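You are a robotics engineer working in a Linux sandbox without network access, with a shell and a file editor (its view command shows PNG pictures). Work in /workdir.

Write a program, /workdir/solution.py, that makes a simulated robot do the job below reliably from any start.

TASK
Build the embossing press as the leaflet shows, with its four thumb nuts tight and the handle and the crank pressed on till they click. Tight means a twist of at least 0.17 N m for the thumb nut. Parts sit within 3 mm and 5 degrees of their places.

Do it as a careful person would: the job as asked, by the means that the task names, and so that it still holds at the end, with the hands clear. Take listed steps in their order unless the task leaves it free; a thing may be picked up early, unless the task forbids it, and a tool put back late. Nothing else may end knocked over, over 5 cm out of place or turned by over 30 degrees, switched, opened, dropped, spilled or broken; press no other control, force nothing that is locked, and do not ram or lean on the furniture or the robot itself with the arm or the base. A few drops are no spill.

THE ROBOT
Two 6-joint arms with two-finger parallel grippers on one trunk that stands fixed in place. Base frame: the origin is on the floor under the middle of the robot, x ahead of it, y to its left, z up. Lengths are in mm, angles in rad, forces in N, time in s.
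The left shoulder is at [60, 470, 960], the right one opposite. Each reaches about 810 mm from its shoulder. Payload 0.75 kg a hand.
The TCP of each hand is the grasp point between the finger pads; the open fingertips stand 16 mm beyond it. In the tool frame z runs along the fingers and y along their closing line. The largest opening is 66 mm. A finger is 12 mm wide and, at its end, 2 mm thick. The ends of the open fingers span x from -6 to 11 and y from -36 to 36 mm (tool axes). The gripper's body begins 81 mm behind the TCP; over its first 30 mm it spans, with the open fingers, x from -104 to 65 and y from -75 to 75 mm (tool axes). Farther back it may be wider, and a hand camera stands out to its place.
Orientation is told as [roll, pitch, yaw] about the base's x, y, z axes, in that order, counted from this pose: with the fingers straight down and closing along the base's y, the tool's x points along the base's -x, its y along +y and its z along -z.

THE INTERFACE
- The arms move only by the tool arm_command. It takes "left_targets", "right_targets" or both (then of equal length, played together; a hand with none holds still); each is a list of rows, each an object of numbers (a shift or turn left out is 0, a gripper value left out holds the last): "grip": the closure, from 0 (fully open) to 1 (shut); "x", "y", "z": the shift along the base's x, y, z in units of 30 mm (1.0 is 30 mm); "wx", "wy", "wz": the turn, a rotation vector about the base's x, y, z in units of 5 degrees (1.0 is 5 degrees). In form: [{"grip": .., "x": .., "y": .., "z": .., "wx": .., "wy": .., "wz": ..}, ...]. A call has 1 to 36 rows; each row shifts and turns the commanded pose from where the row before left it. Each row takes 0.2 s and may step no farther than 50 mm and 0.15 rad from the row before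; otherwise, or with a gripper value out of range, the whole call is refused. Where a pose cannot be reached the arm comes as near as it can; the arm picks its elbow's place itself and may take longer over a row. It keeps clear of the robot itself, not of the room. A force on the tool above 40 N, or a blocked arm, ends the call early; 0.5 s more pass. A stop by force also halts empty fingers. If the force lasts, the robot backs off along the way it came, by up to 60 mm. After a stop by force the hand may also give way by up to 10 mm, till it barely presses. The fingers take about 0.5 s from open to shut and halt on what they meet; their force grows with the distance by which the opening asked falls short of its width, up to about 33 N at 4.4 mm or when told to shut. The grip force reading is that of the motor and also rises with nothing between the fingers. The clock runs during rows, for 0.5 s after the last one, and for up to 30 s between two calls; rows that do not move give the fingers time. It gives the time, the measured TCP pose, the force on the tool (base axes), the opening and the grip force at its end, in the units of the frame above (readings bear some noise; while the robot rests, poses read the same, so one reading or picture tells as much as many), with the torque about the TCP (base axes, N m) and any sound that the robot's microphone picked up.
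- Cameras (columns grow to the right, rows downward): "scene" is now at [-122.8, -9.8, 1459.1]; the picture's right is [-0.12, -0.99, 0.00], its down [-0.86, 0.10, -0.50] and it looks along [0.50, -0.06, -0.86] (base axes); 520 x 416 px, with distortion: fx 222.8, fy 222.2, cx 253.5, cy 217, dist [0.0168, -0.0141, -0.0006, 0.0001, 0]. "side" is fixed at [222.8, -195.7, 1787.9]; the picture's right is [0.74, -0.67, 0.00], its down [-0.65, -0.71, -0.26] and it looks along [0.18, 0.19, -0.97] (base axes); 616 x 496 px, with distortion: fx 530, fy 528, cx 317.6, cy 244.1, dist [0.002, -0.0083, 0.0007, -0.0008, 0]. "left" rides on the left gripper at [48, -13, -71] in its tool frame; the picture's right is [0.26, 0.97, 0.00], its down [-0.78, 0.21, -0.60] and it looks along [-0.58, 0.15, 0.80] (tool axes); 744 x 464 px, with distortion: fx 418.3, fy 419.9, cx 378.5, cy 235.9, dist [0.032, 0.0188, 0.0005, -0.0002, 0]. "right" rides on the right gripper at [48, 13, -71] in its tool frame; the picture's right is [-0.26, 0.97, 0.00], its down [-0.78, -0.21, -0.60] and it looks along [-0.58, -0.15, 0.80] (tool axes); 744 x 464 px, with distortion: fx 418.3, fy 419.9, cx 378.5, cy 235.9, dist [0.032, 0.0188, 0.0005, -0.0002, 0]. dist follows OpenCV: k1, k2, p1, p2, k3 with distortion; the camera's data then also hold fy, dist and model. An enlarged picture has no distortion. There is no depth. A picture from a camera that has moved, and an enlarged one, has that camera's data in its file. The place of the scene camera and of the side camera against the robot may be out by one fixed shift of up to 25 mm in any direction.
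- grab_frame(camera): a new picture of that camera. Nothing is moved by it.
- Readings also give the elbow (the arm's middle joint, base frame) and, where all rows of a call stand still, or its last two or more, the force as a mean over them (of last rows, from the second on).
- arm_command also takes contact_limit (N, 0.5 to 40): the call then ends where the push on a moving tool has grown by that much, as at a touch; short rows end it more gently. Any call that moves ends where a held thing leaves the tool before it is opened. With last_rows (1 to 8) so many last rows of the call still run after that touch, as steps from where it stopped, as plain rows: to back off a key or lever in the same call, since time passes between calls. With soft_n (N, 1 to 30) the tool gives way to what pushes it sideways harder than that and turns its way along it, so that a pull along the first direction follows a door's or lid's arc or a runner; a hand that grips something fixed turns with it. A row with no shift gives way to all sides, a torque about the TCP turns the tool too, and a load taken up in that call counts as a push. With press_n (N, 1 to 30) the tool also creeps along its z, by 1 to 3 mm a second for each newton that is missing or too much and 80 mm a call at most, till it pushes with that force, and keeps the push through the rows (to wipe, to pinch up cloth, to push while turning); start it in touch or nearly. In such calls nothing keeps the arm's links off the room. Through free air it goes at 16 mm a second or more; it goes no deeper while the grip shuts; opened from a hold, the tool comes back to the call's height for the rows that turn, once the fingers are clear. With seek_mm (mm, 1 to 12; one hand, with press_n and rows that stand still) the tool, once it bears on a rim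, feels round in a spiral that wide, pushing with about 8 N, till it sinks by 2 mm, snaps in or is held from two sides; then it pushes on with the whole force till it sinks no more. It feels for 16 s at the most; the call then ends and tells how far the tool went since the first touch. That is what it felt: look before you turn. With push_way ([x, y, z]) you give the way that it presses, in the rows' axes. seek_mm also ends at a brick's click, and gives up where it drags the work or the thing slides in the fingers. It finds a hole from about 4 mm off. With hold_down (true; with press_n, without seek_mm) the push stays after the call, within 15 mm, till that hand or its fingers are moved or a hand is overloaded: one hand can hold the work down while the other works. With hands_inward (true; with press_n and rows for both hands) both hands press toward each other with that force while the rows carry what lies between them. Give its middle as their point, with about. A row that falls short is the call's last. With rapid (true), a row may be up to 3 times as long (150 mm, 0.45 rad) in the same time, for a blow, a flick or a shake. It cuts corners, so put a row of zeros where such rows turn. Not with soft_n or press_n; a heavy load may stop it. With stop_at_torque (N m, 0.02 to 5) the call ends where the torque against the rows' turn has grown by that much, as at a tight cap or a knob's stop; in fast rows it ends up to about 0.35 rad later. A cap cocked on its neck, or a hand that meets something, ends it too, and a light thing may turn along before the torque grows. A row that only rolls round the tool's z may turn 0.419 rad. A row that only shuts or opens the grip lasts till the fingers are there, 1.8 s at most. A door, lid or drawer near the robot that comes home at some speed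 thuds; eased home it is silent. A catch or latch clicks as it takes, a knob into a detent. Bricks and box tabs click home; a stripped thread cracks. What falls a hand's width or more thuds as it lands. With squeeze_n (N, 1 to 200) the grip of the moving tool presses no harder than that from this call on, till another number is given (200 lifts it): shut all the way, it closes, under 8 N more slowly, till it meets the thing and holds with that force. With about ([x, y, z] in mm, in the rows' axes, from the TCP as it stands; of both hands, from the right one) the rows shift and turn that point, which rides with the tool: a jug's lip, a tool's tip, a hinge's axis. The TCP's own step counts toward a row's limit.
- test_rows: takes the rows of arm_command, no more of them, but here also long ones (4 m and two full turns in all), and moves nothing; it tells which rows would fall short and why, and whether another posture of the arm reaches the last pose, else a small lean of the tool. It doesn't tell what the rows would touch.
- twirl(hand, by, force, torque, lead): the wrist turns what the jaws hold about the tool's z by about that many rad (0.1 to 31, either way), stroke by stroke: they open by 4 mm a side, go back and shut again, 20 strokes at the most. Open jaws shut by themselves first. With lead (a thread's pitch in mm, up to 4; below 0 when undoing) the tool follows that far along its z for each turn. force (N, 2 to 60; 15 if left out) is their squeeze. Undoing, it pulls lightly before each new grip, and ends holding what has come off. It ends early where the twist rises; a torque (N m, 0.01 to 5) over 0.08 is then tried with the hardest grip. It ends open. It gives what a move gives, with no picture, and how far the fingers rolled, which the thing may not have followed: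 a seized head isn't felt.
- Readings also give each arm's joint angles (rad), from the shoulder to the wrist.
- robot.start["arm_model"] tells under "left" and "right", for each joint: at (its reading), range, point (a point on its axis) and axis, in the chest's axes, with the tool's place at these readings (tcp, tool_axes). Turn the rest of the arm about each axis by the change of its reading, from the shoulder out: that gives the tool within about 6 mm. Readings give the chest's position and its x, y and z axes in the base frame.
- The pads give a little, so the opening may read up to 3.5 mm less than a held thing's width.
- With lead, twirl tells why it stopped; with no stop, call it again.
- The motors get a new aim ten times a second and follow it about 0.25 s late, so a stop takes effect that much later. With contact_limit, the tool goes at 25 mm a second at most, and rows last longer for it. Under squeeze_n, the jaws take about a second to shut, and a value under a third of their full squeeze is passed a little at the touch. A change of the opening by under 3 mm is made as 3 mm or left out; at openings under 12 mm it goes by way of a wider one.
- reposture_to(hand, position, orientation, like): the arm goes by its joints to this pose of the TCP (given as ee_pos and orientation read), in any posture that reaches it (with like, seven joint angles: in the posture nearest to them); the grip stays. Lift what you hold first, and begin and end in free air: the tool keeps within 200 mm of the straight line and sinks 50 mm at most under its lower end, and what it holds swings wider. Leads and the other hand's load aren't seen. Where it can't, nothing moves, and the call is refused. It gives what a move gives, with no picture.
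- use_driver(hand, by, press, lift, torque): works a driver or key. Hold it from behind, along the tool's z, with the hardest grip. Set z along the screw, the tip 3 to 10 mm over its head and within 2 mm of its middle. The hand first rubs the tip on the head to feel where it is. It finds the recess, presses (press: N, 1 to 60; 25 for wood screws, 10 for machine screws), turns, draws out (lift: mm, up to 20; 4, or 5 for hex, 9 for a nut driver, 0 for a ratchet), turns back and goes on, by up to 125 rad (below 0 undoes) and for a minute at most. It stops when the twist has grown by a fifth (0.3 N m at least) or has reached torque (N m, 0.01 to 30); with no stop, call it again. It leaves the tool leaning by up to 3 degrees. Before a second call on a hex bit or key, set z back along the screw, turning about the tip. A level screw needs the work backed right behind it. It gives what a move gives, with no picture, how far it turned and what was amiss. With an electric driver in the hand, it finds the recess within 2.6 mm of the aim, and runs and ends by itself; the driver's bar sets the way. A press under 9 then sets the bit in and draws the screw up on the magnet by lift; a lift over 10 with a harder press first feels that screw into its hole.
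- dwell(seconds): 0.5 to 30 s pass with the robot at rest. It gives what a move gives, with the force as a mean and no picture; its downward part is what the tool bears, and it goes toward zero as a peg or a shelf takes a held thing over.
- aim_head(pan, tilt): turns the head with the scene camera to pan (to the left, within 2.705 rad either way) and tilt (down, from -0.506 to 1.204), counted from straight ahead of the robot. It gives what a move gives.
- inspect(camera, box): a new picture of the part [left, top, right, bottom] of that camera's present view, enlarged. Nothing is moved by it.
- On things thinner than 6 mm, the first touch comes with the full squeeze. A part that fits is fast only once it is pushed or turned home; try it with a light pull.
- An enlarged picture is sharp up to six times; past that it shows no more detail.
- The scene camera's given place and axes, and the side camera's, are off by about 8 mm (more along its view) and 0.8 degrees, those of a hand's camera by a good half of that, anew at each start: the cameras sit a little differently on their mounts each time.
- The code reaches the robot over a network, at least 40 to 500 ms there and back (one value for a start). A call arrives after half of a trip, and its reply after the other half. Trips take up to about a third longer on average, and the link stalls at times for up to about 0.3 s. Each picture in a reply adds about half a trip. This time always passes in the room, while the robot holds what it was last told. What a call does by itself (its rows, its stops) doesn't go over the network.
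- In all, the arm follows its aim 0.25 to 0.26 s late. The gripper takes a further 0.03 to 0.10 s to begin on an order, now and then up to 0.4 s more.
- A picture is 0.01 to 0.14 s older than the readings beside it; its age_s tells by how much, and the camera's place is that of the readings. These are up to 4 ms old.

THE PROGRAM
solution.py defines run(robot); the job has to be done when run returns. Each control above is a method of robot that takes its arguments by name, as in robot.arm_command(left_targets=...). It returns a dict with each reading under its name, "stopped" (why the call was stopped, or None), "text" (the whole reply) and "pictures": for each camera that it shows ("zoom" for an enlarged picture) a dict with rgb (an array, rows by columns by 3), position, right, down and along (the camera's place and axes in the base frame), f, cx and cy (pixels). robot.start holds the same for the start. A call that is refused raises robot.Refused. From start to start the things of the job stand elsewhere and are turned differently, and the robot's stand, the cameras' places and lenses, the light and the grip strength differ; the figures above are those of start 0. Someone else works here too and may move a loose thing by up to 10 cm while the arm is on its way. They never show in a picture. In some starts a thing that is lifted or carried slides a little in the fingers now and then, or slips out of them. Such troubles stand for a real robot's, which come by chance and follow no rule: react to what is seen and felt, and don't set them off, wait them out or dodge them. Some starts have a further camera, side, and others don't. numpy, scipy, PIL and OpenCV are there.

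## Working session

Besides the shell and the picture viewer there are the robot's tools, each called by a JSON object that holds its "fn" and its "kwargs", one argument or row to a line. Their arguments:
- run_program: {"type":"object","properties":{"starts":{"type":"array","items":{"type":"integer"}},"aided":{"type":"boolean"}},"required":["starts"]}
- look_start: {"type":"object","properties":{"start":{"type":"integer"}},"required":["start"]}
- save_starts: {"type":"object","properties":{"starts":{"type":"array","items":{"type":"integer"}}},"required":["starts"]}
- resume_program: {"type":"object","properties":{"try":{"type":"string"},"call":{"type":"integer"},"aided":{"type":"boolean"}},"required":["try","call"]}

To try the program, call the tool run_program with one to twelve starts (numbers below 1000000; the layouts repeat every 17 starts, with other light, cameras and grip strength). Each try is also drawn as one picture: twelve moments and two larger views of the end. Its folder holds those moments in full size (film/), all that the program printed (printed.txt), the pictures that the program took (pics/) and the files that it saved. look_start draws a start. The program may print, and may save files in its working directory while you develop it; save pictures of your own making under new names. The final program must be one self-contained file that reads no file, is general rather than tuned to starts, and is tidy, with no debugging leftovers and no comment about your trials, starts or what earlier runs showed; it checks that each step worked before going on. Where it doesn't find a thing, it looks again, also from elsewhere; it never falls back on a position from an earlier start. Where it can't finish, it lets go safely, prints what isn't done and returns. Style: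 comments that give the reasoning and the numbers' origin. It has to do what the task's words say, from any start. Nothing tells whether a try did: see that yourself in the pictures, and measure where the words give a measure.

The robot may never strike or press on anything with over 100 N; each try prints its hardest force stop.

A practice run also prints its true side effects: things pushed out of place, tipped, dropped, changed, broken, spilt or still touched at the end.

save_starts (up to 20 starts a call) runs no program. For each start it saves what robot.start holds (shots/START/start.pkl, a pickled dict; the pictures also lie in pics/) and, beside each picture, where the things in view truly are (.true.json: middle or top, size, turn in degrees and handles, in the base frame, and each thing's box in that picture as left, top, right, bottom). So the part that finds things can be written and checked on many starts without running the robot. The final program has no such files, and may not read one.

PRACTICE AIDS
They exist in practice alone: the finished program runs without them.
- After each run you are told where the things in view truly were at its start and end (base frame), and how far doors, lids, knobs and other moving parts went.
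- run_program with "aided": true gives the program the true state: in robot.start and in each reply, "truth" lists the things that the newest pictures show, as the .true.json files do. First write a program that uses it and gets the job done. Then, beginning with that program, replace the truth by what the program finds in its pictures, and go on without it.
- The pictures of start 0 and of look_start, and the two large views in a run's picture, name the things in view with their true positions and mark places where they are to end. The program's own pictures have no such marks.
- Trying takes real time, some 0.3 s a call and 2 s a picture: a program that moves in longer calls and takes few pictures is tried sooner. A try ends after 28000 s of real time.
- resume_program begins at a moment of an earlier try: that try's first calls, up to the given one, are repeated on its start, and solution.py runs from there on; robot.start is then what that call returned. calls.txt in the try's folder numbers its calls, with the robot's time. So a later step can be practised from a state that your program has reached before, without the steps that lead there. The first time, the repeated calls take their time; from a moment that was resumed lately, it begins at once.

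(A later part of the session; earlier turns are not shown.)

View /workdir/v/a.png

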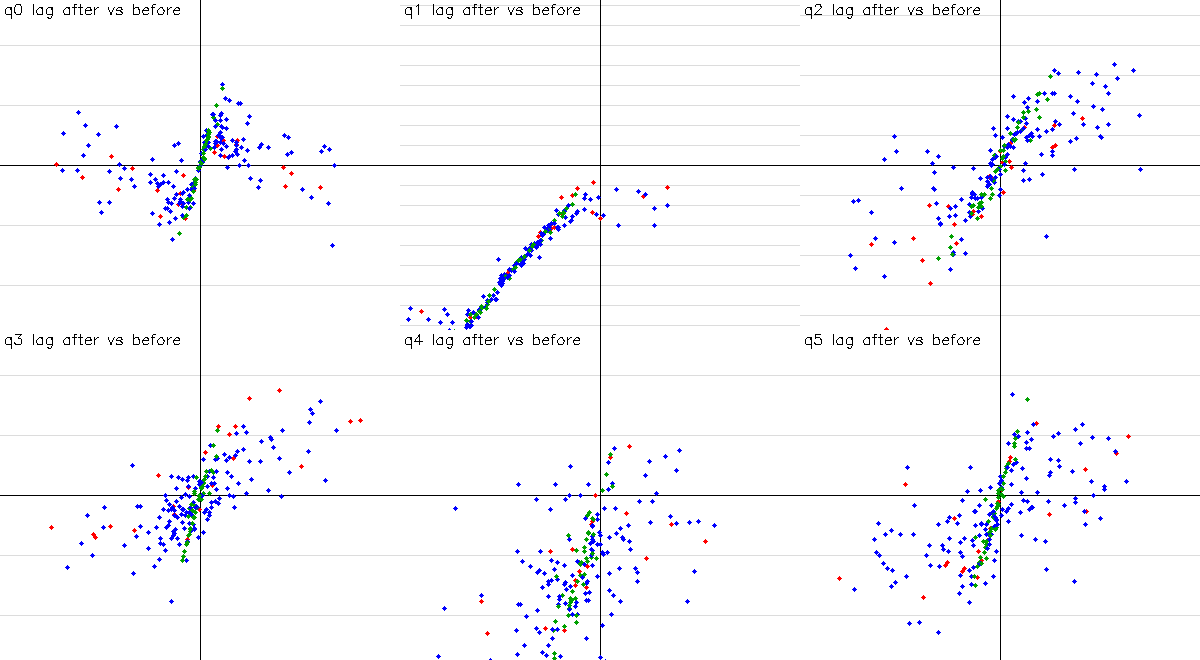

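```bash
cd /workdir && ls && wc -l src/* dev/* && cat src/a_geom.py src/b_shapes.py
```

```text
dev
pics
runs
shots
solution.py
src
start0
v
  229 src/a_geom.py
   83 src/b_shapes.py
  225 src/c_vision.py
   21 dev/cal1.py
   28 dev/cal2.py
   60 dev/dims.py
   16 dev/fing.py
   42 dev/kin.py
   34 dev/lib0.py
   16 dev/mont.py
   19 dev/vis.py
  773 total
import itertools

import cv2
import numpy as np
from scipy.spatial import ConvexHull
from scipy.spatial.transform import Rotation

# ----------------------------------------------------------------------------------------------
# Poses: 4 x 4 matrices in mm. A "step" is a shift and a rotation vector, both in the outer axes,
# the turn being about the pose's own origin.
# ----------------------------------------------------------------------------------------------

X, Y, Z = np.eye(3)
DEG = np.pi / 180


def rot(vector):
    return cv2.Rodrigues(np.asarray(vector, float))[0]


def rotvec(matrix):
    return Rotation.from_matrix(matrix[:3, :3]).as_rotvec()


def norm(v):
    return np.sqrt((np.asarray(v, float) ** 2).sum(-1))


def unit(v):
    return np.asarray(v, float) / np.maximum(norm(v), 1e-9)[..., None]


def wrap(angle, period=2 * np.pi):
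    return (angle + period / 2) % period - period / 2


def pose(position=(0, 0, 0), axes=None):
    T = np.eye(4)
    T[:3, 3] = position
    if axes is not None:
        T[:3, :3] = axes
    return T


def flat_pose(x, y, z, yaw=0.0):
    return pose((x, y, z), rot(Z * yaw))


def turn(vector):
    return pose(axes=rot(vector))


def yaw_of(T):
    return np.arctan2(T[1, 0], T[0, 0])


def inv(T):
    return pose(-T[:3, :3].T @ T[:3, 3], T[:3, :3].T)


def apply(T, points):
    return np.asarray(points, float) @ T[:3, :3].T + T[:3, 3]


def shifted(T, shift):
    return pose(T[:3, 3] + shift, T[:3, :3])


def stepped(T, step):
    return pose(T[:3, 3] + step[:3], rot(step[3:]) @ T[:3, :3])


def step_between(A, B):
    return np.r_[B[:3, 3] - A[:3, 3], rotvec(B[:3, :3] @ A[:3, :3].T)]


def skew(v):
    return np.array([[0, -v[2], v[1]], [v[2], 0, -v[0]], [-v[1], v[0], 0]])


def spread(xy, z, tilt, yaw):
    """Covariance of a step from standard deviations in mm and degrees."""
    return np.diag(np.array([xy, xy, z, tilt * DEG, tilt * DEG, yaw * DEG]) ** 2)


def in_axes(R, cov):
    """The covariance of a step, after its axes have been turned by R."""
    both = np.kron(np.eye(2), R[:3, :3])
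    return both @ cov @ both.T


# ----------------------------------------------------------------------------------------------
# Shapes: unions of convex solids, which give edges to look for, hide edges, and collide.
# ----------------------------------------------------------------------------------------------

class Solid:
    """A convex solid: bounding planes (outward normal, offset), and samples of its edges.

    An edge sample is [point, tangent, normal 1, normal 2, radius]. The point lies on the axis of
    the edge's rounding, so the side of a rod is just an edge with no faces and a large radius.
    """

    def __init__(self, planes, edges, corners, colour):
        self.planes = np.asarray(planes, float)
        self.edges = np.asarray(edges, float).reshape(-1, 13)
        self.corners = np.asarray(corners, float)
        self.colour = colour
        self.middle = self.corners.mean(0)
        self.reach = norm(self.corners - self.middle).max()

    def moved(self, T):
        R = T[:3, :3]
        normals = self.planes[:, :3] @ R.T
        edges = self.edges.copy()
        edges[:, :12] = (edges[:, :12].reshape(-1, 3) @ R.T).reshape(-1, 12)
        edges[:, :3] += T[:3, 3]
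        return Solid(np.c_[normals, self.planes[:, 3] + normals @ T[:3, 3]], edges,
                     apply(T, self.corners), self.colour)


def line_samples(a, b, n1, n2, radius, pitch):
    count = max(1, int(round(norm(b - a) / pitch)))
    return [np.r_[a + (b - a) * (i + 0.5) / count, unit(b - a), n1, n2, radius] for i in range(count)]


def ring_samples(centre, axis, radius, is_hole, pitch):
    """The rim of a rod or of a hole in a face whose normal is axis. A hole shows only with its face."""
    u = np.roll(axis, 1)
    v = np.cross(axis, u)
    count = max(12, int(2 * np.pi * radius / pitch))
    spokes = [u * np.cos(a) + v * np.sin(a) for a in (np.arange(count) + 0.5) * 2 * np.pi / count]
    return [np.r_[centre + radius * s, np.cross(axis, s), axis, axis if is_hole else s, 0] for s in spokes]


def box(xs, ys, zs, colour, rounding=0.2, holes=(), pitch=2.0):
    """A box with rounded edges; holes are (x, y, radius) and go through it along z."""
    lo, hi = np.sort(np.array([xs, ys, zs], float), axis=1).T
    ends = np.array([lo + rounding, hi - rounding])
    edges = []
    for along, i, j in itertools.product(range(3), (0, 1), (0, 1)):
        first, second = (along + 1) % 3, (along + 2) % 3
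        a, b = ends.copy()
        a[first] = b[first] = ends[i, first]
        a[second] = b[second] = ends[j, second]
        edges += line_samples(a, b, np.eye(3)[first] * (2 * i - 1), np.eye(3)[second] * (2 * j - 1), rounding, pitch)
    for x, y, radius in holes:
        edges += ring_samples(np.array([x, y, hi[2]]), Z, radius, True, 1.2)
        edges += ring_samples(np.array([x, y, lo[2]]), -Z, radius, True, 1.2)
    planes = np.r_[np.c_[np.eye(3), hi], np.c_[-np.eye(3), -lo]]
    return Solid(planes, edges, list(itertools.product(*zip(lo, hi))), colour)


def rod(axis, through, span, radius, colour, bevel=(0, 0), bore=0, pitch=2.0):
    """A round rod along one of the part's axes; its two ends may be bevelled, and it may be bored."""
    ends = [np.asarray(through, float) + axis * s for s in span]
    edges = []
    for end, way, cut in zip(ends, (-axis, axis), bevel):
        edges += ring_samples(end, way, radius - cut, False, 0.75 * pitch)
        if bore:
            edges += ring_samples(end, way, bore, True, 1.2)
    a, b = ends[0] + axis * bevel[0], ends[1] - axis * bevel[1]
    none = np.zeros(3)
    edges += line_samples(a, b, none, none, radius, pitch) + line_samples(b, a, none, none, radius, pitch)
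    u = np.roll(axis, 1)
    spokes = [u * np.cos(k * np.pi / 6) + np.cross(axis, u) * np.sin(k * np.pi / 6) for k in range(12)]
    planes = [np.r_[s, s @ ends[0] + radius] for s in spokes]
    planes += [np.r_[-axis, -axis @ ends[0]], np.r_[axis, axis @ ends[1]]]
    return Solid(planes, edges, [end + radius * s for end in ends for s in spokes], colour)


def hull(corners, colour, pitch=1.5):
    corners = np.asarray(corners, float)
    faces = ConvexHull(corners)
    edges = []
    for i, neighbours in enumerate(faces.neighbors):
        for j in neighbours[neighbours > i]:
            n1, n2 = faces.equations[i, :3], faces.equations[j, :3]
            if n1 @ n2 < 0.97:
                a, b = corners[np.intersect1d(faces.simplices[i], faces.simplices[j])]
                edges += line_samples(a, b, n1, n2, 0, pitch)
    return Solid(np.unique(faces.equations.round(5), axis=0) * [1, 1, 1, -1], edges, corners, colour)


def depth_in(solids, points):
    """How deep each point lies in the union; outside it is minus the distance, underrated at corners."""
    depth = np.full(len(points), -1e3)
    for solid in solids:
        depth = np.maximum(depth, (solid.planes[:, 3] - points @ solid.planes[:, :3].T).min(1))
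    return depth


def hidden(solids, points, eye, owners=None, margin=-0.15):
    """Which points have a solid between them and the eye. A point's own solid doesn't count."""
    result = np.zeros(len(points), bool)
    rays = eye - points
    lengths = norm(rays)
    rays = rays / lengths[:, None]
    for index, solid in enumerate(solids):
        offset = solid.middle - points
        nearest = np.clip((offset * rays).sum(1), 0, lengths)
        near = (norm(offset - nearest[:, None] * rays) < solid.reach + margin) & ~result
        if owners is not None:
            near &= owners != index
        if not near.any():
            continue
        room = solid.planes[:, 3] + margin - points[near] @ solid.planes[:, :3].T
        rate = rays[near] @ solid.planes[:, :3].T
        rate[np.abs(rate) < 1e-9] = 1e-9
        meet = room / rate
        enter = np.maximum(np.where(rate < 0, meet, -1e9).max(1), 0.5)
        leave = np.minimum(np.where(rate > 0, meet, 1e9).min(1), lengths[near])
        result[near] = enter < leave
    return result


def joined(*solids):
    """One part from several solids: edges that lie in a seam or inside it are dropped."""
    for solid in solids:
        e = solid.edges
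        others = [s for s in solids if s is not solid]
        keep = np.ones(len(e), bool)
        for out, back in ((e[:, 6:9], e[:, 9:12]), (e[:, 9:12], e[:, 6:9])):
            keep &= depth_in(others, e[:, :3] + out * (e[:, 12:] + 0.4) + back * (e[:, 12:] - 0.4)) < 0
        solid.edges = e[keep | ((e[:, 6:9] == e[:, 9:12]).all(1))]
    return list(solids)


def placed(solids, T):
    return [solid.moved(T) for solid in solids]


# ----------------------------------------------------------------------------------------------
# The kit. Sizes (mm) were measured on the parts in enlarged pictures. Every part's own axes are
# those it has in the press: x along the rollers toward the crank, z up, the origin under its
# middle (rollers and crank: on the axis).
# ----------------------------------------------------------------------------------------------

SIDES = (-1, 1)
PAIRS = list(itertools.product(SIDES, SIDES))
ORIGIN = np.zeros(3)
STUD_X, STUD_Y, STUD_TOP = 66.0, 26.0, 107.3
PLATE_TOP, PIN_TOP = 14.0, 24.0
FEED_X, FEED_Y, GUARD_X, GUARD_Y = 36.0, 39.0, -88.2, 28.0
FRAME_HEIGHT, SILL, BLOCK_HEIGHT, AXLE = 73.0, 6.0, 28.0, 22.3


def guide_lips(height, colour):
    return [box((a * 8.7, a * 11.6), (b * 12.5, b * 17), (0, height), colour, pitch=1.5) for a, b in PAIRS]


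def roller(colour, radius, end):
    return [rod(X, ORIGIN, (-54, 54), radius, colour), rod(X, ORIGIN, (-80, -54), 5, "steel"),
            rod(X, ORIGIN, (54, end), 5, "steel"), rod(X, ORIGIN, (-88, -80), 15, "white")]


SHAPES = {
    "base": joined(
        box((-102, 84), (-62, 62), (0, PLATE_TOP), "teal", 2.0, pitch=3),
        *[rod(Z, (a * STUD_X, b * STUD_Y, 0), (PLATE_TOP, STUD_TOP), 2.5, "steel", (0, 0.8), pitch=3)
          for a, b in PAIRS],
        *[rod(Z, (a * FEED_X, b * FEED_Y, 0), (PLATE_TOP, PIN_TOP), 2.3, "steel", (0, 0.8)) for a, b in PAIRS],
        *[rod(Z, (GUARD_X, b * GUARD_Y, 0), (PLATE_TOP, PIN_TOP), 2.3, "steel", (0, 0.8)) for b in SIDES]),
    "frame": joined(
        *[box((-8, 8), (b * 13.2, b * 36), (0, FRAME_HEIGHT), "teal", 0.05, [(0, b * STUD_Y, 3.3)]) for b in SIDES],
        box((-8, 8), (-13.2, 13.2), (0, SILL), "teal", 0.05)),
    "block": joined(
        box((-11.6, 11.6), (-5.6, 5.6), (0, 17.3), "bronze", pitch=1.5),
        *[box((-11.6, 11.6), (b * 5.6, b * 12.5), (0, BLOCK_HEIGHT), "bronze", pitch=1.5) for b in SIDES],
        *guide_lips(BLOCK_HEIGHT, "bronze")),
    "pad": joined(box((-11.6, 11.6), (-12.5, 12.5), (0, 10), "black", pitch=1.5), *guide_lips(10, "black")),
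    "steel roller": joined(*roller("steel", 13.5, 83), rod(X, ORIGIN, (83, 99), 4, "steel", (0, 1))),
    "brass roller": joined(*roller("brass", 13.2, 80)),
    "guard": joined(
        box((-8.5, -5.5), (-20.5, 20.5), (0, 76), "red", 0.6),
        box((-5.5, 8.5), (-20.5, 20.5), (74, 76), "red", 0.6),
        *[box((-5.5, 8.5), (b * 18.5, b * 20.5), (0, 74), "red", 0.6) for b in SIDES],
        *[rod(Z, (-0.5, b * GUARD_Y, 0), (0, 14), 7, "red", bore=3.3) for b in SIDES]),
    "feed plate": joined(
        box((-50, 50), (-22, 22), (33, 41), "white", 1.5),
        *[rod(Z, (a * FEED_X, 0, 0), (0, 33), 7, "white", bore=3.3) for a in SIDES]),
    "bridge": joined(
        box((-52, 52), (-22, 22), (0, 8), "teal", holes=[(a * 30, 0, 3.4) for a in SIDES]),
        *[box((a * 52, a * 78), (-36, 36), (0, 8), "teal", holes=[(a * STUD_X, b * STUD_Y, 3.5) for b in SIDES])
          for a in SIDES]),
    "nut": [rod(Z, ORIGIN, (0, 14), 12.2, "yellow", bore=3, pitch=1.5)],
    "handle": joined(
        box((-38, 38), (-6, 6), (20, 30), "black", 2),
        *[box((a * 22, a * 38), (-6, 6), (0, 23), "black", 2) for a in SIDES],
        *[rod(Z, (a * 30, 0, 0), (-7, 0), 3, "black", (1, 0)) for a in SIDES]),
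    "crank": joined(
        rod(X, ORIGIN, (0, 15), 8, "black", bore=4.3),
        box((15, 21), (-8, 40.5), (-7.5, 7.5), "black", 2),
        rod(X, (0, 32.4, 0), (21, 45), 8, "red", (0, 1.5))),
}

TIP = 16.0      # the fingertips stand this far beyond the TCP


def finger(side):
    """A shut finger in the tool's axes, as the hand camera shows it: a wedge and its knuckle."""
    wedge = [(-1.3, 0.1, TIP), (8.6, 0.1, TIP), (-1.3, 2.05, TIP), (8.6, 2.05, TIP),
             (-26.7, 7.1, -56.7), (23.5, 7.1, -56.4), (-26.7, 18.3, -56.7), (23.5, 32.4, -56.4)]
    knuckle = [(16.3 + 11.3 * np.cos(a), y, -50.5 + 11.3 * np.sin(a))
               for a in np.linspace(-0.9, 1.3, 6) for y in (6.7, 26.5)] + [(3, 6.7, -66), (3, 26.5, -66)]
    return [hull(np.array(corners) * (1, side, 1), "black") for corners in (wedge, knuckle)]


FINGERS = {side: finger(side) for side in SIDES}


def fingers(opening, T=np.eye(4)):
    return [s for side in SIDES for s in placed(FINGERS[side], T @ pose(Y * side * opening / 2))]
```

```bash
cd /workdir && cat src/c_vision.py dev/vis.py dev/kin.py dev/lib0.py
```

```text
# ----------------------------------------------------------------------------------------------
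# Vision: a shape's edges are projected into a picture and drawn onto the picture's edges.
# ----------------------------------------------------------------------------------------------

# Brightness and two colour differences. A shadow changes only the first, so it weighs less.
TONES = np.array([[0.25, 0.25, 0.25], [1, -1, 0], [0.45, 0.45, -0.9]], np.float32)
# The way in which those three change where a part of each colour ends.
LEAVING = {"teal": (0, 1, 0), "red": (0, -1, 0), "black": (0.7, 0, 0), "white": (-0.7, 0, 0), "steel": (0, 0, 0),
           "bronze": (0, 0, -0.6), "yellow": (0, 0, -0.8), "brass": (0, 0, -0.8)}


class View:
    """An enlarged (so undistorted) picture, with the camera's pose as far as it is known."""

    def __init__(self, picture, T=None):
        self.rgb = np.ascontiguousarray(picture["rgb"])
        self.f = picture["f"]
        self.centre = np.array([picture["cx"], picture["cy"]], float)
        self.size = np.array(self.rgb.shape[1::-1])
        self.T = camera_pose(picture) if T is None else T
        # Changes are taken relative to the level midway across an edge, so that edges in the shade
        # count like lit ones and none is shifted. The 14 grey levels keep the grain of dark areas down.
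        smooth = cv2.GaussianBlur(self.rgb.astype(np.float32), (0, 0), 1.0)
        patch = np.ones((11, 11), np.uint8)
        level = cv2.blur((cv2.dilate(smooth, patch) + cv2.erode(smooth, patch)) / 2, (5, 5)) + 14
        self.slopes = [cv2.transform(cv2.Sobel(smooth, cv2.CV_32F, *order, scale=1 / 8) / level, TONES)
                       for order in ((1, 0), (0, 1))]
        self.faint = 1.3 * np.median(norm(self.slopes[0][::3, ::3])) + 0.003      # above the picture's grain
        self._ridges = {}

    @property
    def eye(self):
        return self.T[:3, 3]

    def project(self, points):
        local = (np.asarray(points, float) - self.eye) @ self.T[:3, :3]
        return self.centre + self.f * local[..., :2] / np.maximum(local[..., 2:], 1.0)

    def ray(self, pixel):
        return unit(self.T[:3, :3] @ np.r_[(np.asarray(pixel) - self.centre) / self.f, 1])

    def on_level(self, pixel, z):
        ray = self.ray(pixel)
        return self.eye + ray * (z - self.eye[2]) / ray[2]

    def inside(self, pixels, border=4):
        return ((pixels > border) & (pixels < self.size - 1 - border)).all(-1)

    def ridges(self, cell):
        """For 8 directions, how clearly an edge runs near each cell of that many pixels (0 to 1)."""
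        if cell not in self._ridges:
            gx, gy = self.slopes
            xx, xy, yy = (gx * gx).sum(2), (gx * gy).sum(2), (gy * gy).sum(2)
            floor = 3 * np.median(xx + yy)
            maps = []
            for angle in np.arange(8) * np.pi / 8:
                across = np.maximum((xx - yy) * np.cos(2 * angle) + 2 * xy * np.sin(2 * angle) - 0.6 * (xx + yy), 0)
                clear = (across / (across + 0.4 * (floor + 0.008 ** 2))).astype(np.float32)
                clear = cv2.dilate(cv2.blur(clear, (3, 3)), np.ones((cell | 1, cell | 1), np.uint8))
                maps.append(cv2.GaussianBlur(clear[::cell, ::cell], (0, 0), 0.7))
            self._ridges[cell] = np.array(maps)
        return self._ridges[cell]


def camera_pose(picture):
    u, _, vt = np.linalg.svd(np.array([picture["right"], picture["down"], picture["along"]], float).T)
    return pose(picture["position"], u @ vt)


class Outline:
    """The edge samples of a shape at pose T that the view should show."""

    def __init__(self, view, solids, T, screens=(), most=700):
        edges = np.concatenate([s.edges for s in solids])
        owners = np.concatenate([np.full(len(s.edges), i) for i, s in enumerate(solids)])
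        eye = apply(inv(T), view.eye)
        axis, tangent, n1, n2 = (edges[:, i:i + 3] for i in (0, 3, 6, 9))
        sight = unit(eye - axis)
        face1, face2 = (n1 * sight).sum(1), (n2 * sight).sum(1)
        is_round = norm(n1) == 0
        crease = (face1 > 0.05) & (face2 > 0.05)
        outward = unit(np.cross(tangent, sight))
        outward[(outward * (n1 + n2)).sum(1) < 0] *= -1
        points = axis + edges[:, 12:] * np.where(crease[:, None], unit(n1 + n2), outward)
        keep = (is_round | (face1 > 0.05) | (face2 > 0.05)) & (np.abs((tangent * sight).sum(1)) < 0.97)
        keep &= ~(crease & (edges[:, 12] > 0.9))        # a well rounded crease shows no sharp line
        keep &= view.inside(view.project(apply(T, points)))
        index = np.flatnonzero(keep)
        index = index[~hidden(solids, points[index], eye, owners[index])]
        if screens:
            index = index[~hidden(screens, apply(T, points[index]), view.eye, margin=0.2)]
        if len(index) > most:
            index = index[np.linspace(0, len(index) - 1, most).astype(int)]
        self.points, self.tangents, self.outward = points[index], tangent[index], outward[index]
        self.owners = owners[index]
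        self.expected = np.array([LEAVING[s.colour] for s in solids])[self.owners] * ~crease[index, None]

    def seen(self, view, T):
        """World points, their pixels, and the edges' outward normals in the picture."""
        world = apply(T, self.points)
        pixels = view.project(world)
        along = unit(view.project(world + 0.1 * self.tangents @ T[:3, :3].T) - pixels)
        normals = np.c_[-along[:, 1], along[:, 0]]
        out = view.project(world + 0.1 * self.outward @ T[:3, :3].T) - pixels
        normals[(normals * out).sum(1) < 0] *= -1
        return world, pixels, normals


def best_shift(view, pixels, normals, reach, cell):
    """The shift in pixels, within reach, that lays the outline best on edges; and its score."""
    maps = view.ridges(cell)
    n = int(np.ceil(reach / cell))
    padded = np.pad(maps, ((0, 0), (n, n + 1), (n, n + 1)))
    windows = np.lib.stride_tricks.sliding_window_view(padded, (2 * n + 1, 2 * n + 1), axis=(1, 2))
    use = view.inside(pixels, 0)
    cells = np.round(pixels[use] / cell).astype(int)
    ways = np.round(np.arctan2(normals[use, 1], normals[use, 0]) * 8 / np.pi).astype(int) % 8
    score = windows[ways, cells[:, 1], cells[:, 0]].sum(0) / max(len(pixels), 1)
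    rows, columns = np.mgrid[-n:n + 1, -n:n + 1]
    score = score * (1 - 0.12 * (rows ** 2 + columns ** 2) / max(n, 1) ** 2)    # of equals, the nearer
    row, column = np.unravel_index(score.argmax(), score.shape)
    return cell * np.array([column - n, row - n], float), score[row, column]


def edge_candidates(view, pixels, normals, reach, expected):
    """The strongest edges across each sample: their offsets in pixels and their clearness (0 to 1)."""
    offsets = np.arange(-reach - 1, reach + 2)
    along = np.c_[-normals[:, 1], normals[:, 0]]
    change = 0
    for side in (-3, -1, 1, 3):
        line = ((pixels + side * along)[:, None] + offsets[None, :, None] * normals[:, None]).astype(np.float32)
        for slopes, share in zip(view.slopes, normals.T):
            change = change + cv2.remap(slopes, line, None, cv2.INTER_LINEAR) * share[:, None, None] / 4
    plain = norm(change)
    fitting = np.maximum((change * expected[:, None]).sum(2), 0)
    slope = 0.7 * plain + 2.5 * fitting
    before, here, after = slope[:, :-2], slope[:, 1:-1], slope[:, 2:]
    peaks = np.where((here >= before) & (here > after), here, 0)
    top = np.argsort(-peaks, axis=1)[:, :4]
    before, here, after, peaks, strength = (np.take_along_axis(a, top, 1)
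                                            for a in (before, here, after, peaks, plain[:, 1:-1]))
    found = top - reach + np.clip(0.5 * (after - before) / np.maximum(2 * here - before - after, 1e-9), -0.5, 0.5)
    clearness = strength ** 2 / (strength ** 2 + view.faint ** 2) * (peaks / np.maximum(peaks[:, :1], 1e-9)) ** 0.7
    return found, clearness


def pixel_jacobian(view, world, normals, origin):
    """How far each sample moves across its edge, in pixels, for a step of the shape."""
    local = (world - view.eye) @ view.T[:3, :3]
    gradient = np.c_[normals, -(normals * local[:, :2]).sum(1) / local[:, 2]] * view.f / local[:, 2:]
    gradient = gradient @ view.T[:3, :3].T
    return np.c_[gradient, np.cross(world - origin, gradient)]


class Fit:
    """A fitted pose, the information that the picture gave on it, and how well edges were found."""

    def __init__(self, T, information=None, hits=(), owners=()):
        self.T = T
        self.information = np.zeros((6, 6)) if information is None else information
        self.hits, self.owners = np.asarray(hits), np.asarray(owners)
        self.quality = float(np.sum(hits) / max(len(hits), 25))


def refine(view, solids, T, prior, cov, screens=(), doubt=None):
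    """Robust Gauss-Newton from T, held toward the prior pose with its covariance.

    Each sample weighs the edges near it by how far the doubt about the pose lets it stray. The
    doubt shrinks from round to round, so the clear edges decide first and the crowded ones later.
    """
    stiffness = np.linalg.inv(cov)
    doubt = cov if doubt is None else doubt
    for rounds in (4, 4, 4):
        outline = Outline(view, solids, T, screens)
        count = len(outline.points)
        if count < 12:
            return Fit(T)
        world, start, normals = outline.seen(view, T)
        J = pixel_jacobian(view, world, normals, T[:3, 3])
        reach = int(np.clip(2 * np.sqrt(((J @ doubt) * J).sum(1).max()) + 3, 5, 36))
        found, clearness = edge_candidates(view, start, normals, reach, outline.expected)
        # Neighbouring samples share their errors, so all of them together count as 40 at most.
        trust = min(1.0, 40 / count)
        for _ in range(rounds):
            world = apply(T, outline.points)
            J = pixel_jacobian(view, world, normals, T[:3, 3])
            slack = 0.8 + 0.1 * view.f / norm(world - view.eye)[:, None]     # the shapes are good to 0.1 mm
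            width2 = np.minimum(((J @ doubt) * J).sum(1), reach ** 2 / 2)[:, None] + slack ** 2
            miss = found - ((view.project(world) - start) * normals).sum(1)[:, None]
            belief = clearness ** 2 * np.exp(-0.5 * miss ** 2 / width2)
            total = belief.sum(1) + 1e-9
            residual = (belief * miss).sum(1) / total
            scatter = (belief * miss ** 2).sum(1) / total
            weight = trust * total / (total + 0.15) / (0.3 * slack[:, 0] ** 2 + 0.1 * width2[:, 0] + 0.5 * scatter)
            information = J.T @ (J * weight[:, None])
            after = np.linalg.inv(information + stiffness)
            T = stepped(T, after @ (J.T @ (weight * residual) + stiffness @ step_between(T, prior)))
            doubt = 0.5 * (doubt + after)
    hits = (np.minimum(1.6 * clearness, 1) * np.exp(-0.25 * (miss / slack) ** 2)).max(1)
    return Fit(T, information, hits, outline.owners)


def locate(view, solids, prior, cov, screens=(), reach=4.0, turns=(0,), leans=(0,), keep=2):
    """Fit a shape that may be up to reach mm off its prior pose, and turned or leaning by any of those."""
    centre = np.mean([s.middle for s in solids], axis=0)
    middle = apply(prior, centre)
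    scale = view.f / ((middle - view.eye) @ view.T[:3, 2])
    cell = int(np.clip(round(max(reach * scale / 14, 0.6 * scale)), 2, 8))
    # The likeliest shift in space for a given shift in the picture, and the doubt left after it.
    A = np.array([view.project(middle + way) - view.project(middle) for way in np.eye(3)]).T
    gain = cov[:3, :3] @ A.T @ np.linalg.inv(A @ cov[:3, :3] @ A.T + np.eye(2))
    pinned = A @ np.c_[np.eye(3), -skew(middle - prior[:3, 3])] / (cell + 0.5 * scale)
    doubt = np.linalg.inv(np.linalg.inv(cov) + pinned.T @ pinned + np.linalg.inv(spread(1e3, 1e3, 4, 4)))
    guesses = []
    for vector in itertools.product(leans, leans, turns):
        T = stepped(prior @ pose(centre), np.r_[0, 0, 0, vector]) @ pose(-centre)
        outline = Outline(view, solids, T, screens, most=300)
        if len(outline.points) >= 12:
            shift, score = best_shift(view, *outline.seen(view, T)[1:], reach * scale, cell)
            guesses.append((score, shifted(T, gain @ shift)))
    guesses.sort(key=lambda guess: -guess[0])
    fits = [refine(view, solids, T, prior, cov, screens, doubt) for _, T in guesses[:keep]]
    return max(fits, key=lambda fit: fit.quality, default=Fit(prior))
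import sys,json,glob,pickle,os
import numpy as np,cv2
np.set_printoptions(suppress=True,linewidth=220,precision=2)
for f in sorted(glob.glob('/workdir/src/*.py')): exec(compile(open(f).read(),f,'exec'))
def loadpic(path):
    j=json.load(open(path[:-3]+'json')); j['rgb']=cv2.imread(path)[:,:,::-1]; return j
def draw(view,items,im=None,sc=1):
    if im is None: im=cv2.resize(view.rgb[:,:,::-1],None,fx=sc,fy=sc,interpolation=cv2.INTER_CUBIC).copy()
    for it in items:
        solids,T=it[:2]; o=Outline(view,solids,T,it[2] if len(it)>2 else ())
        for p in o.seen(view,T)[1]:
            cv2.circle(im,tuple(int(x) for x in ((p+.5)*sc-.5)*16),12,it[3] if len(it)>3 else (0,255,0),-1,cv2.LINE_AA,4)
    return im
def sheet(ims,cols,path,sc=1):
    ims=[cv2.resize(i,None,fx=sc,fy=sc,interpolation=cv2.INTER_AREA) for i in ims]
    H=max(i.shape[0] for i in ims);W=max(i.shape[1] for i in ims)
    n=-(-len(ims)//cols); M=np.zeros((n*H,cols*W,3),np.uint8)
    for k,i in enumerate(ims): M[k//cols*H:k//cols*H+i.shape[0],k%cols*W:k%cols*W+i.shape[1]]=i
    cv2.imwrite(path,M)
import numpy as np, cv2
def rot(v): return cv2.Rodrigues(np.asarray(v,float))[0]
from scipy.spatial.transform import Rotation as Rot
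def rotvec(R): return Rot.from_matrix(R).as_rotvec()
J6=[0,1,3,4,5,6]
class Kin:
    def __init__(s,m,chest=(0,0,960)):
        s.at=np.array(m['at'])[J6]; s.range=np.array(m['range'])[J6]
        s.pt=np.array(m['point'])[J6]+chest; a=np.array(m['axis'])[J6]; s.ax=a/np.linalg.norm(a,axis=1)[:,None]
        s.T=np.eye(4); s.T[:3,3]=np.array(m['tcp'])+chest
        U,_,V=np.linalg.svd(np.array(m['tool_axes']).T); s.T[:3,:3]=U@V
    def fk(s,q,jac=False):
        R=np.eye(3); t=np.zeros(3); A=[];P=[]
        for a,p,d in zip(s.ax,s.pt,q-s.at):
            A.append(R@a); P.append(R@p+t)
            r=rot(a*d); t=R@(p-r@p)+t; R=R@r
        T=np.eye(4); T[:3,:3]=R; T[:3,3]=t; T=T@s.T
        if not jac: return T
        A=np.array(A);P=np.array(P)
        return T,np.vstack([np.cross(A,T[:3,3]-P).T,A.T])
    def ik(s,T,q):
        q=np.array(q,float)
        for i in range(30):
            F,J=s.fk(q,True); e=np.r_[T[:3,3]-F[:3,3],rotvec(T[:3,:3]@F[:3,:3].T)]
            if np.abs(e).max()<1e-6: break
            d=np.linalg.solve(J,e); q+=d/max(1,np.abs(d).max()/0.3)
        return q
def mk(p,R):
    T=np.eye(4); T[:3,:3]=R; T[:3,3]=p; return T
def plot(series,path,W=1500,H=130,names=None):
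    out=[]
    cols=[(255,0,0),(0,0,255),(0,150,0),(0,0,0)]
    for k,ss in enumerate(series):
        im=np.full((H,W,3),255,np.uint8); lo=min(np.min(s) for s in ss); hi=max(np.max(s) for s in ss)+1e-9
        if lo<0<hi: y=int(H-5-(0-lo)/(hi-lo)*(H-10)); cv2.line(im,(0,y),(W,y),(200,200,200))
        for s,c in zip(ss,cols):
            x=np.linspace(70,W-5,len(s)); y=H-5-(np.array(s)-lo)/(hi-lo)*(H-10)
            cv2.polylines(im,[np.c_[x,y].astype(np.int32)],False,c,1,cv2.LINE_AA)
        cv2.putText(im,'%.1f'%hi,(2,12),0,.4,(0,0,0)); cv2.putText(im,'%.1f'%lo,(2,H-4),0,.4,(0,0,0)); im[-1]=0
        if names: cv2.putText(im,str(names[k]),(2,H//2),0,.45,(0,0,0))
        out.append(im)
    cv2.imwrite(path,np.vstack(out))
import numpy as np, time, os, sys, pickle
from scipy.spatial.transform import Rotation as Rot
R0=np.diag([-1.,1,-1])
def R_of(rpy): return Rot.from_euler('xyz',rpy).as_matrix()@R0
class Bot:
    def __init__(s,robot):
        s.r=robot; s.last=robot.start
        s.cmd={h:s.pose(h) for h in('left','right')}
    def pose(s,h): return np.array(s.last[h+'_ee_pos']),R_of(s.last[h+'_orientation'])
    def rows(s,h,p,R,step=30,astep=0.12,grip=None):
        p0,Ra=s.cmd[h]
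        d=np.array(p,float)-p0; w=Rot.from_matrix(R@Ra.T).as_rotvec()
        n=int(max(1,np.ceil(max(np.linalg.norm(d)/step,np.linalg.norm(w)/astep))))
        row=dict(zip(('x','y','z','wx','wy','wz'),map(float,np.r_[d/n/30,w/n/np.radians(5)])))
        if grip is not None: row['grip']=grip
        s.cmd[h]=(np.array(p,float),R)
        return [row]*n
    def go(s,h,p,R,step=30,grip=None,**k):
        rows=s.rows(h,p,R,step,grip=grip)
        for i in range(0,len(rows),36):
            s.last=s.r.arm_command(**{h+'_targets':rows[i:i+36]},**k)
        return s.last
    def show(s,h,tag=''):
        p,R=s.pose(h); pc,Rc=s.cmd[h]
        print(tag,h,'t',s.last['t'],'p',p,'err',np.round(p-pc,1),np.round(np.degrees(Rot.from_matrix(R@Rc.T).as_rotvec()),2),'F',s.last[h+'_ft_force'],'T',s.last[h+'_wrist_torque'],'w',s.last[h+'_gripper_width'],s.last[h+'_gripper_force'],s.last['stopped'])
CAM={'left':(np.array([48,-13,-71.]),np.array([[0.26,0.97,0],[-0.78,0.21,-0.6],[-0.58,0.15,0.8]])),'right':(np.array([48,13,-71.]),np.array([[-0.26,0.97,0],[-0.78,-0.21,-0.6],[-0.58,-0.15,0.8]]))}
def proj(pic,P):
    d=np.array(P,float)-pic['position']; z=d@pic['along']
    return np.array([pic['cx']+pic['f']*(d@pic['right'])/z,pic['cy']+pic['f']*(d@pic['down'])/z]),z
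def zoom_at(robot,cam,pic,P,width_mm):
    (u,v),z=proj(pic,P); H,W=pic['rgb'].shape[:2]
    w=min(W,width_mm*pic['f']/z); h=w*H/W
    l=np.clip(u-w/2,0,W-w); t=np.clip(v-h/2,0,H-h)
    return robot.inspect(camera=cam,box=[int(l),int(t),int(l+w),int(t+h)])['pictures']['zoom']
```

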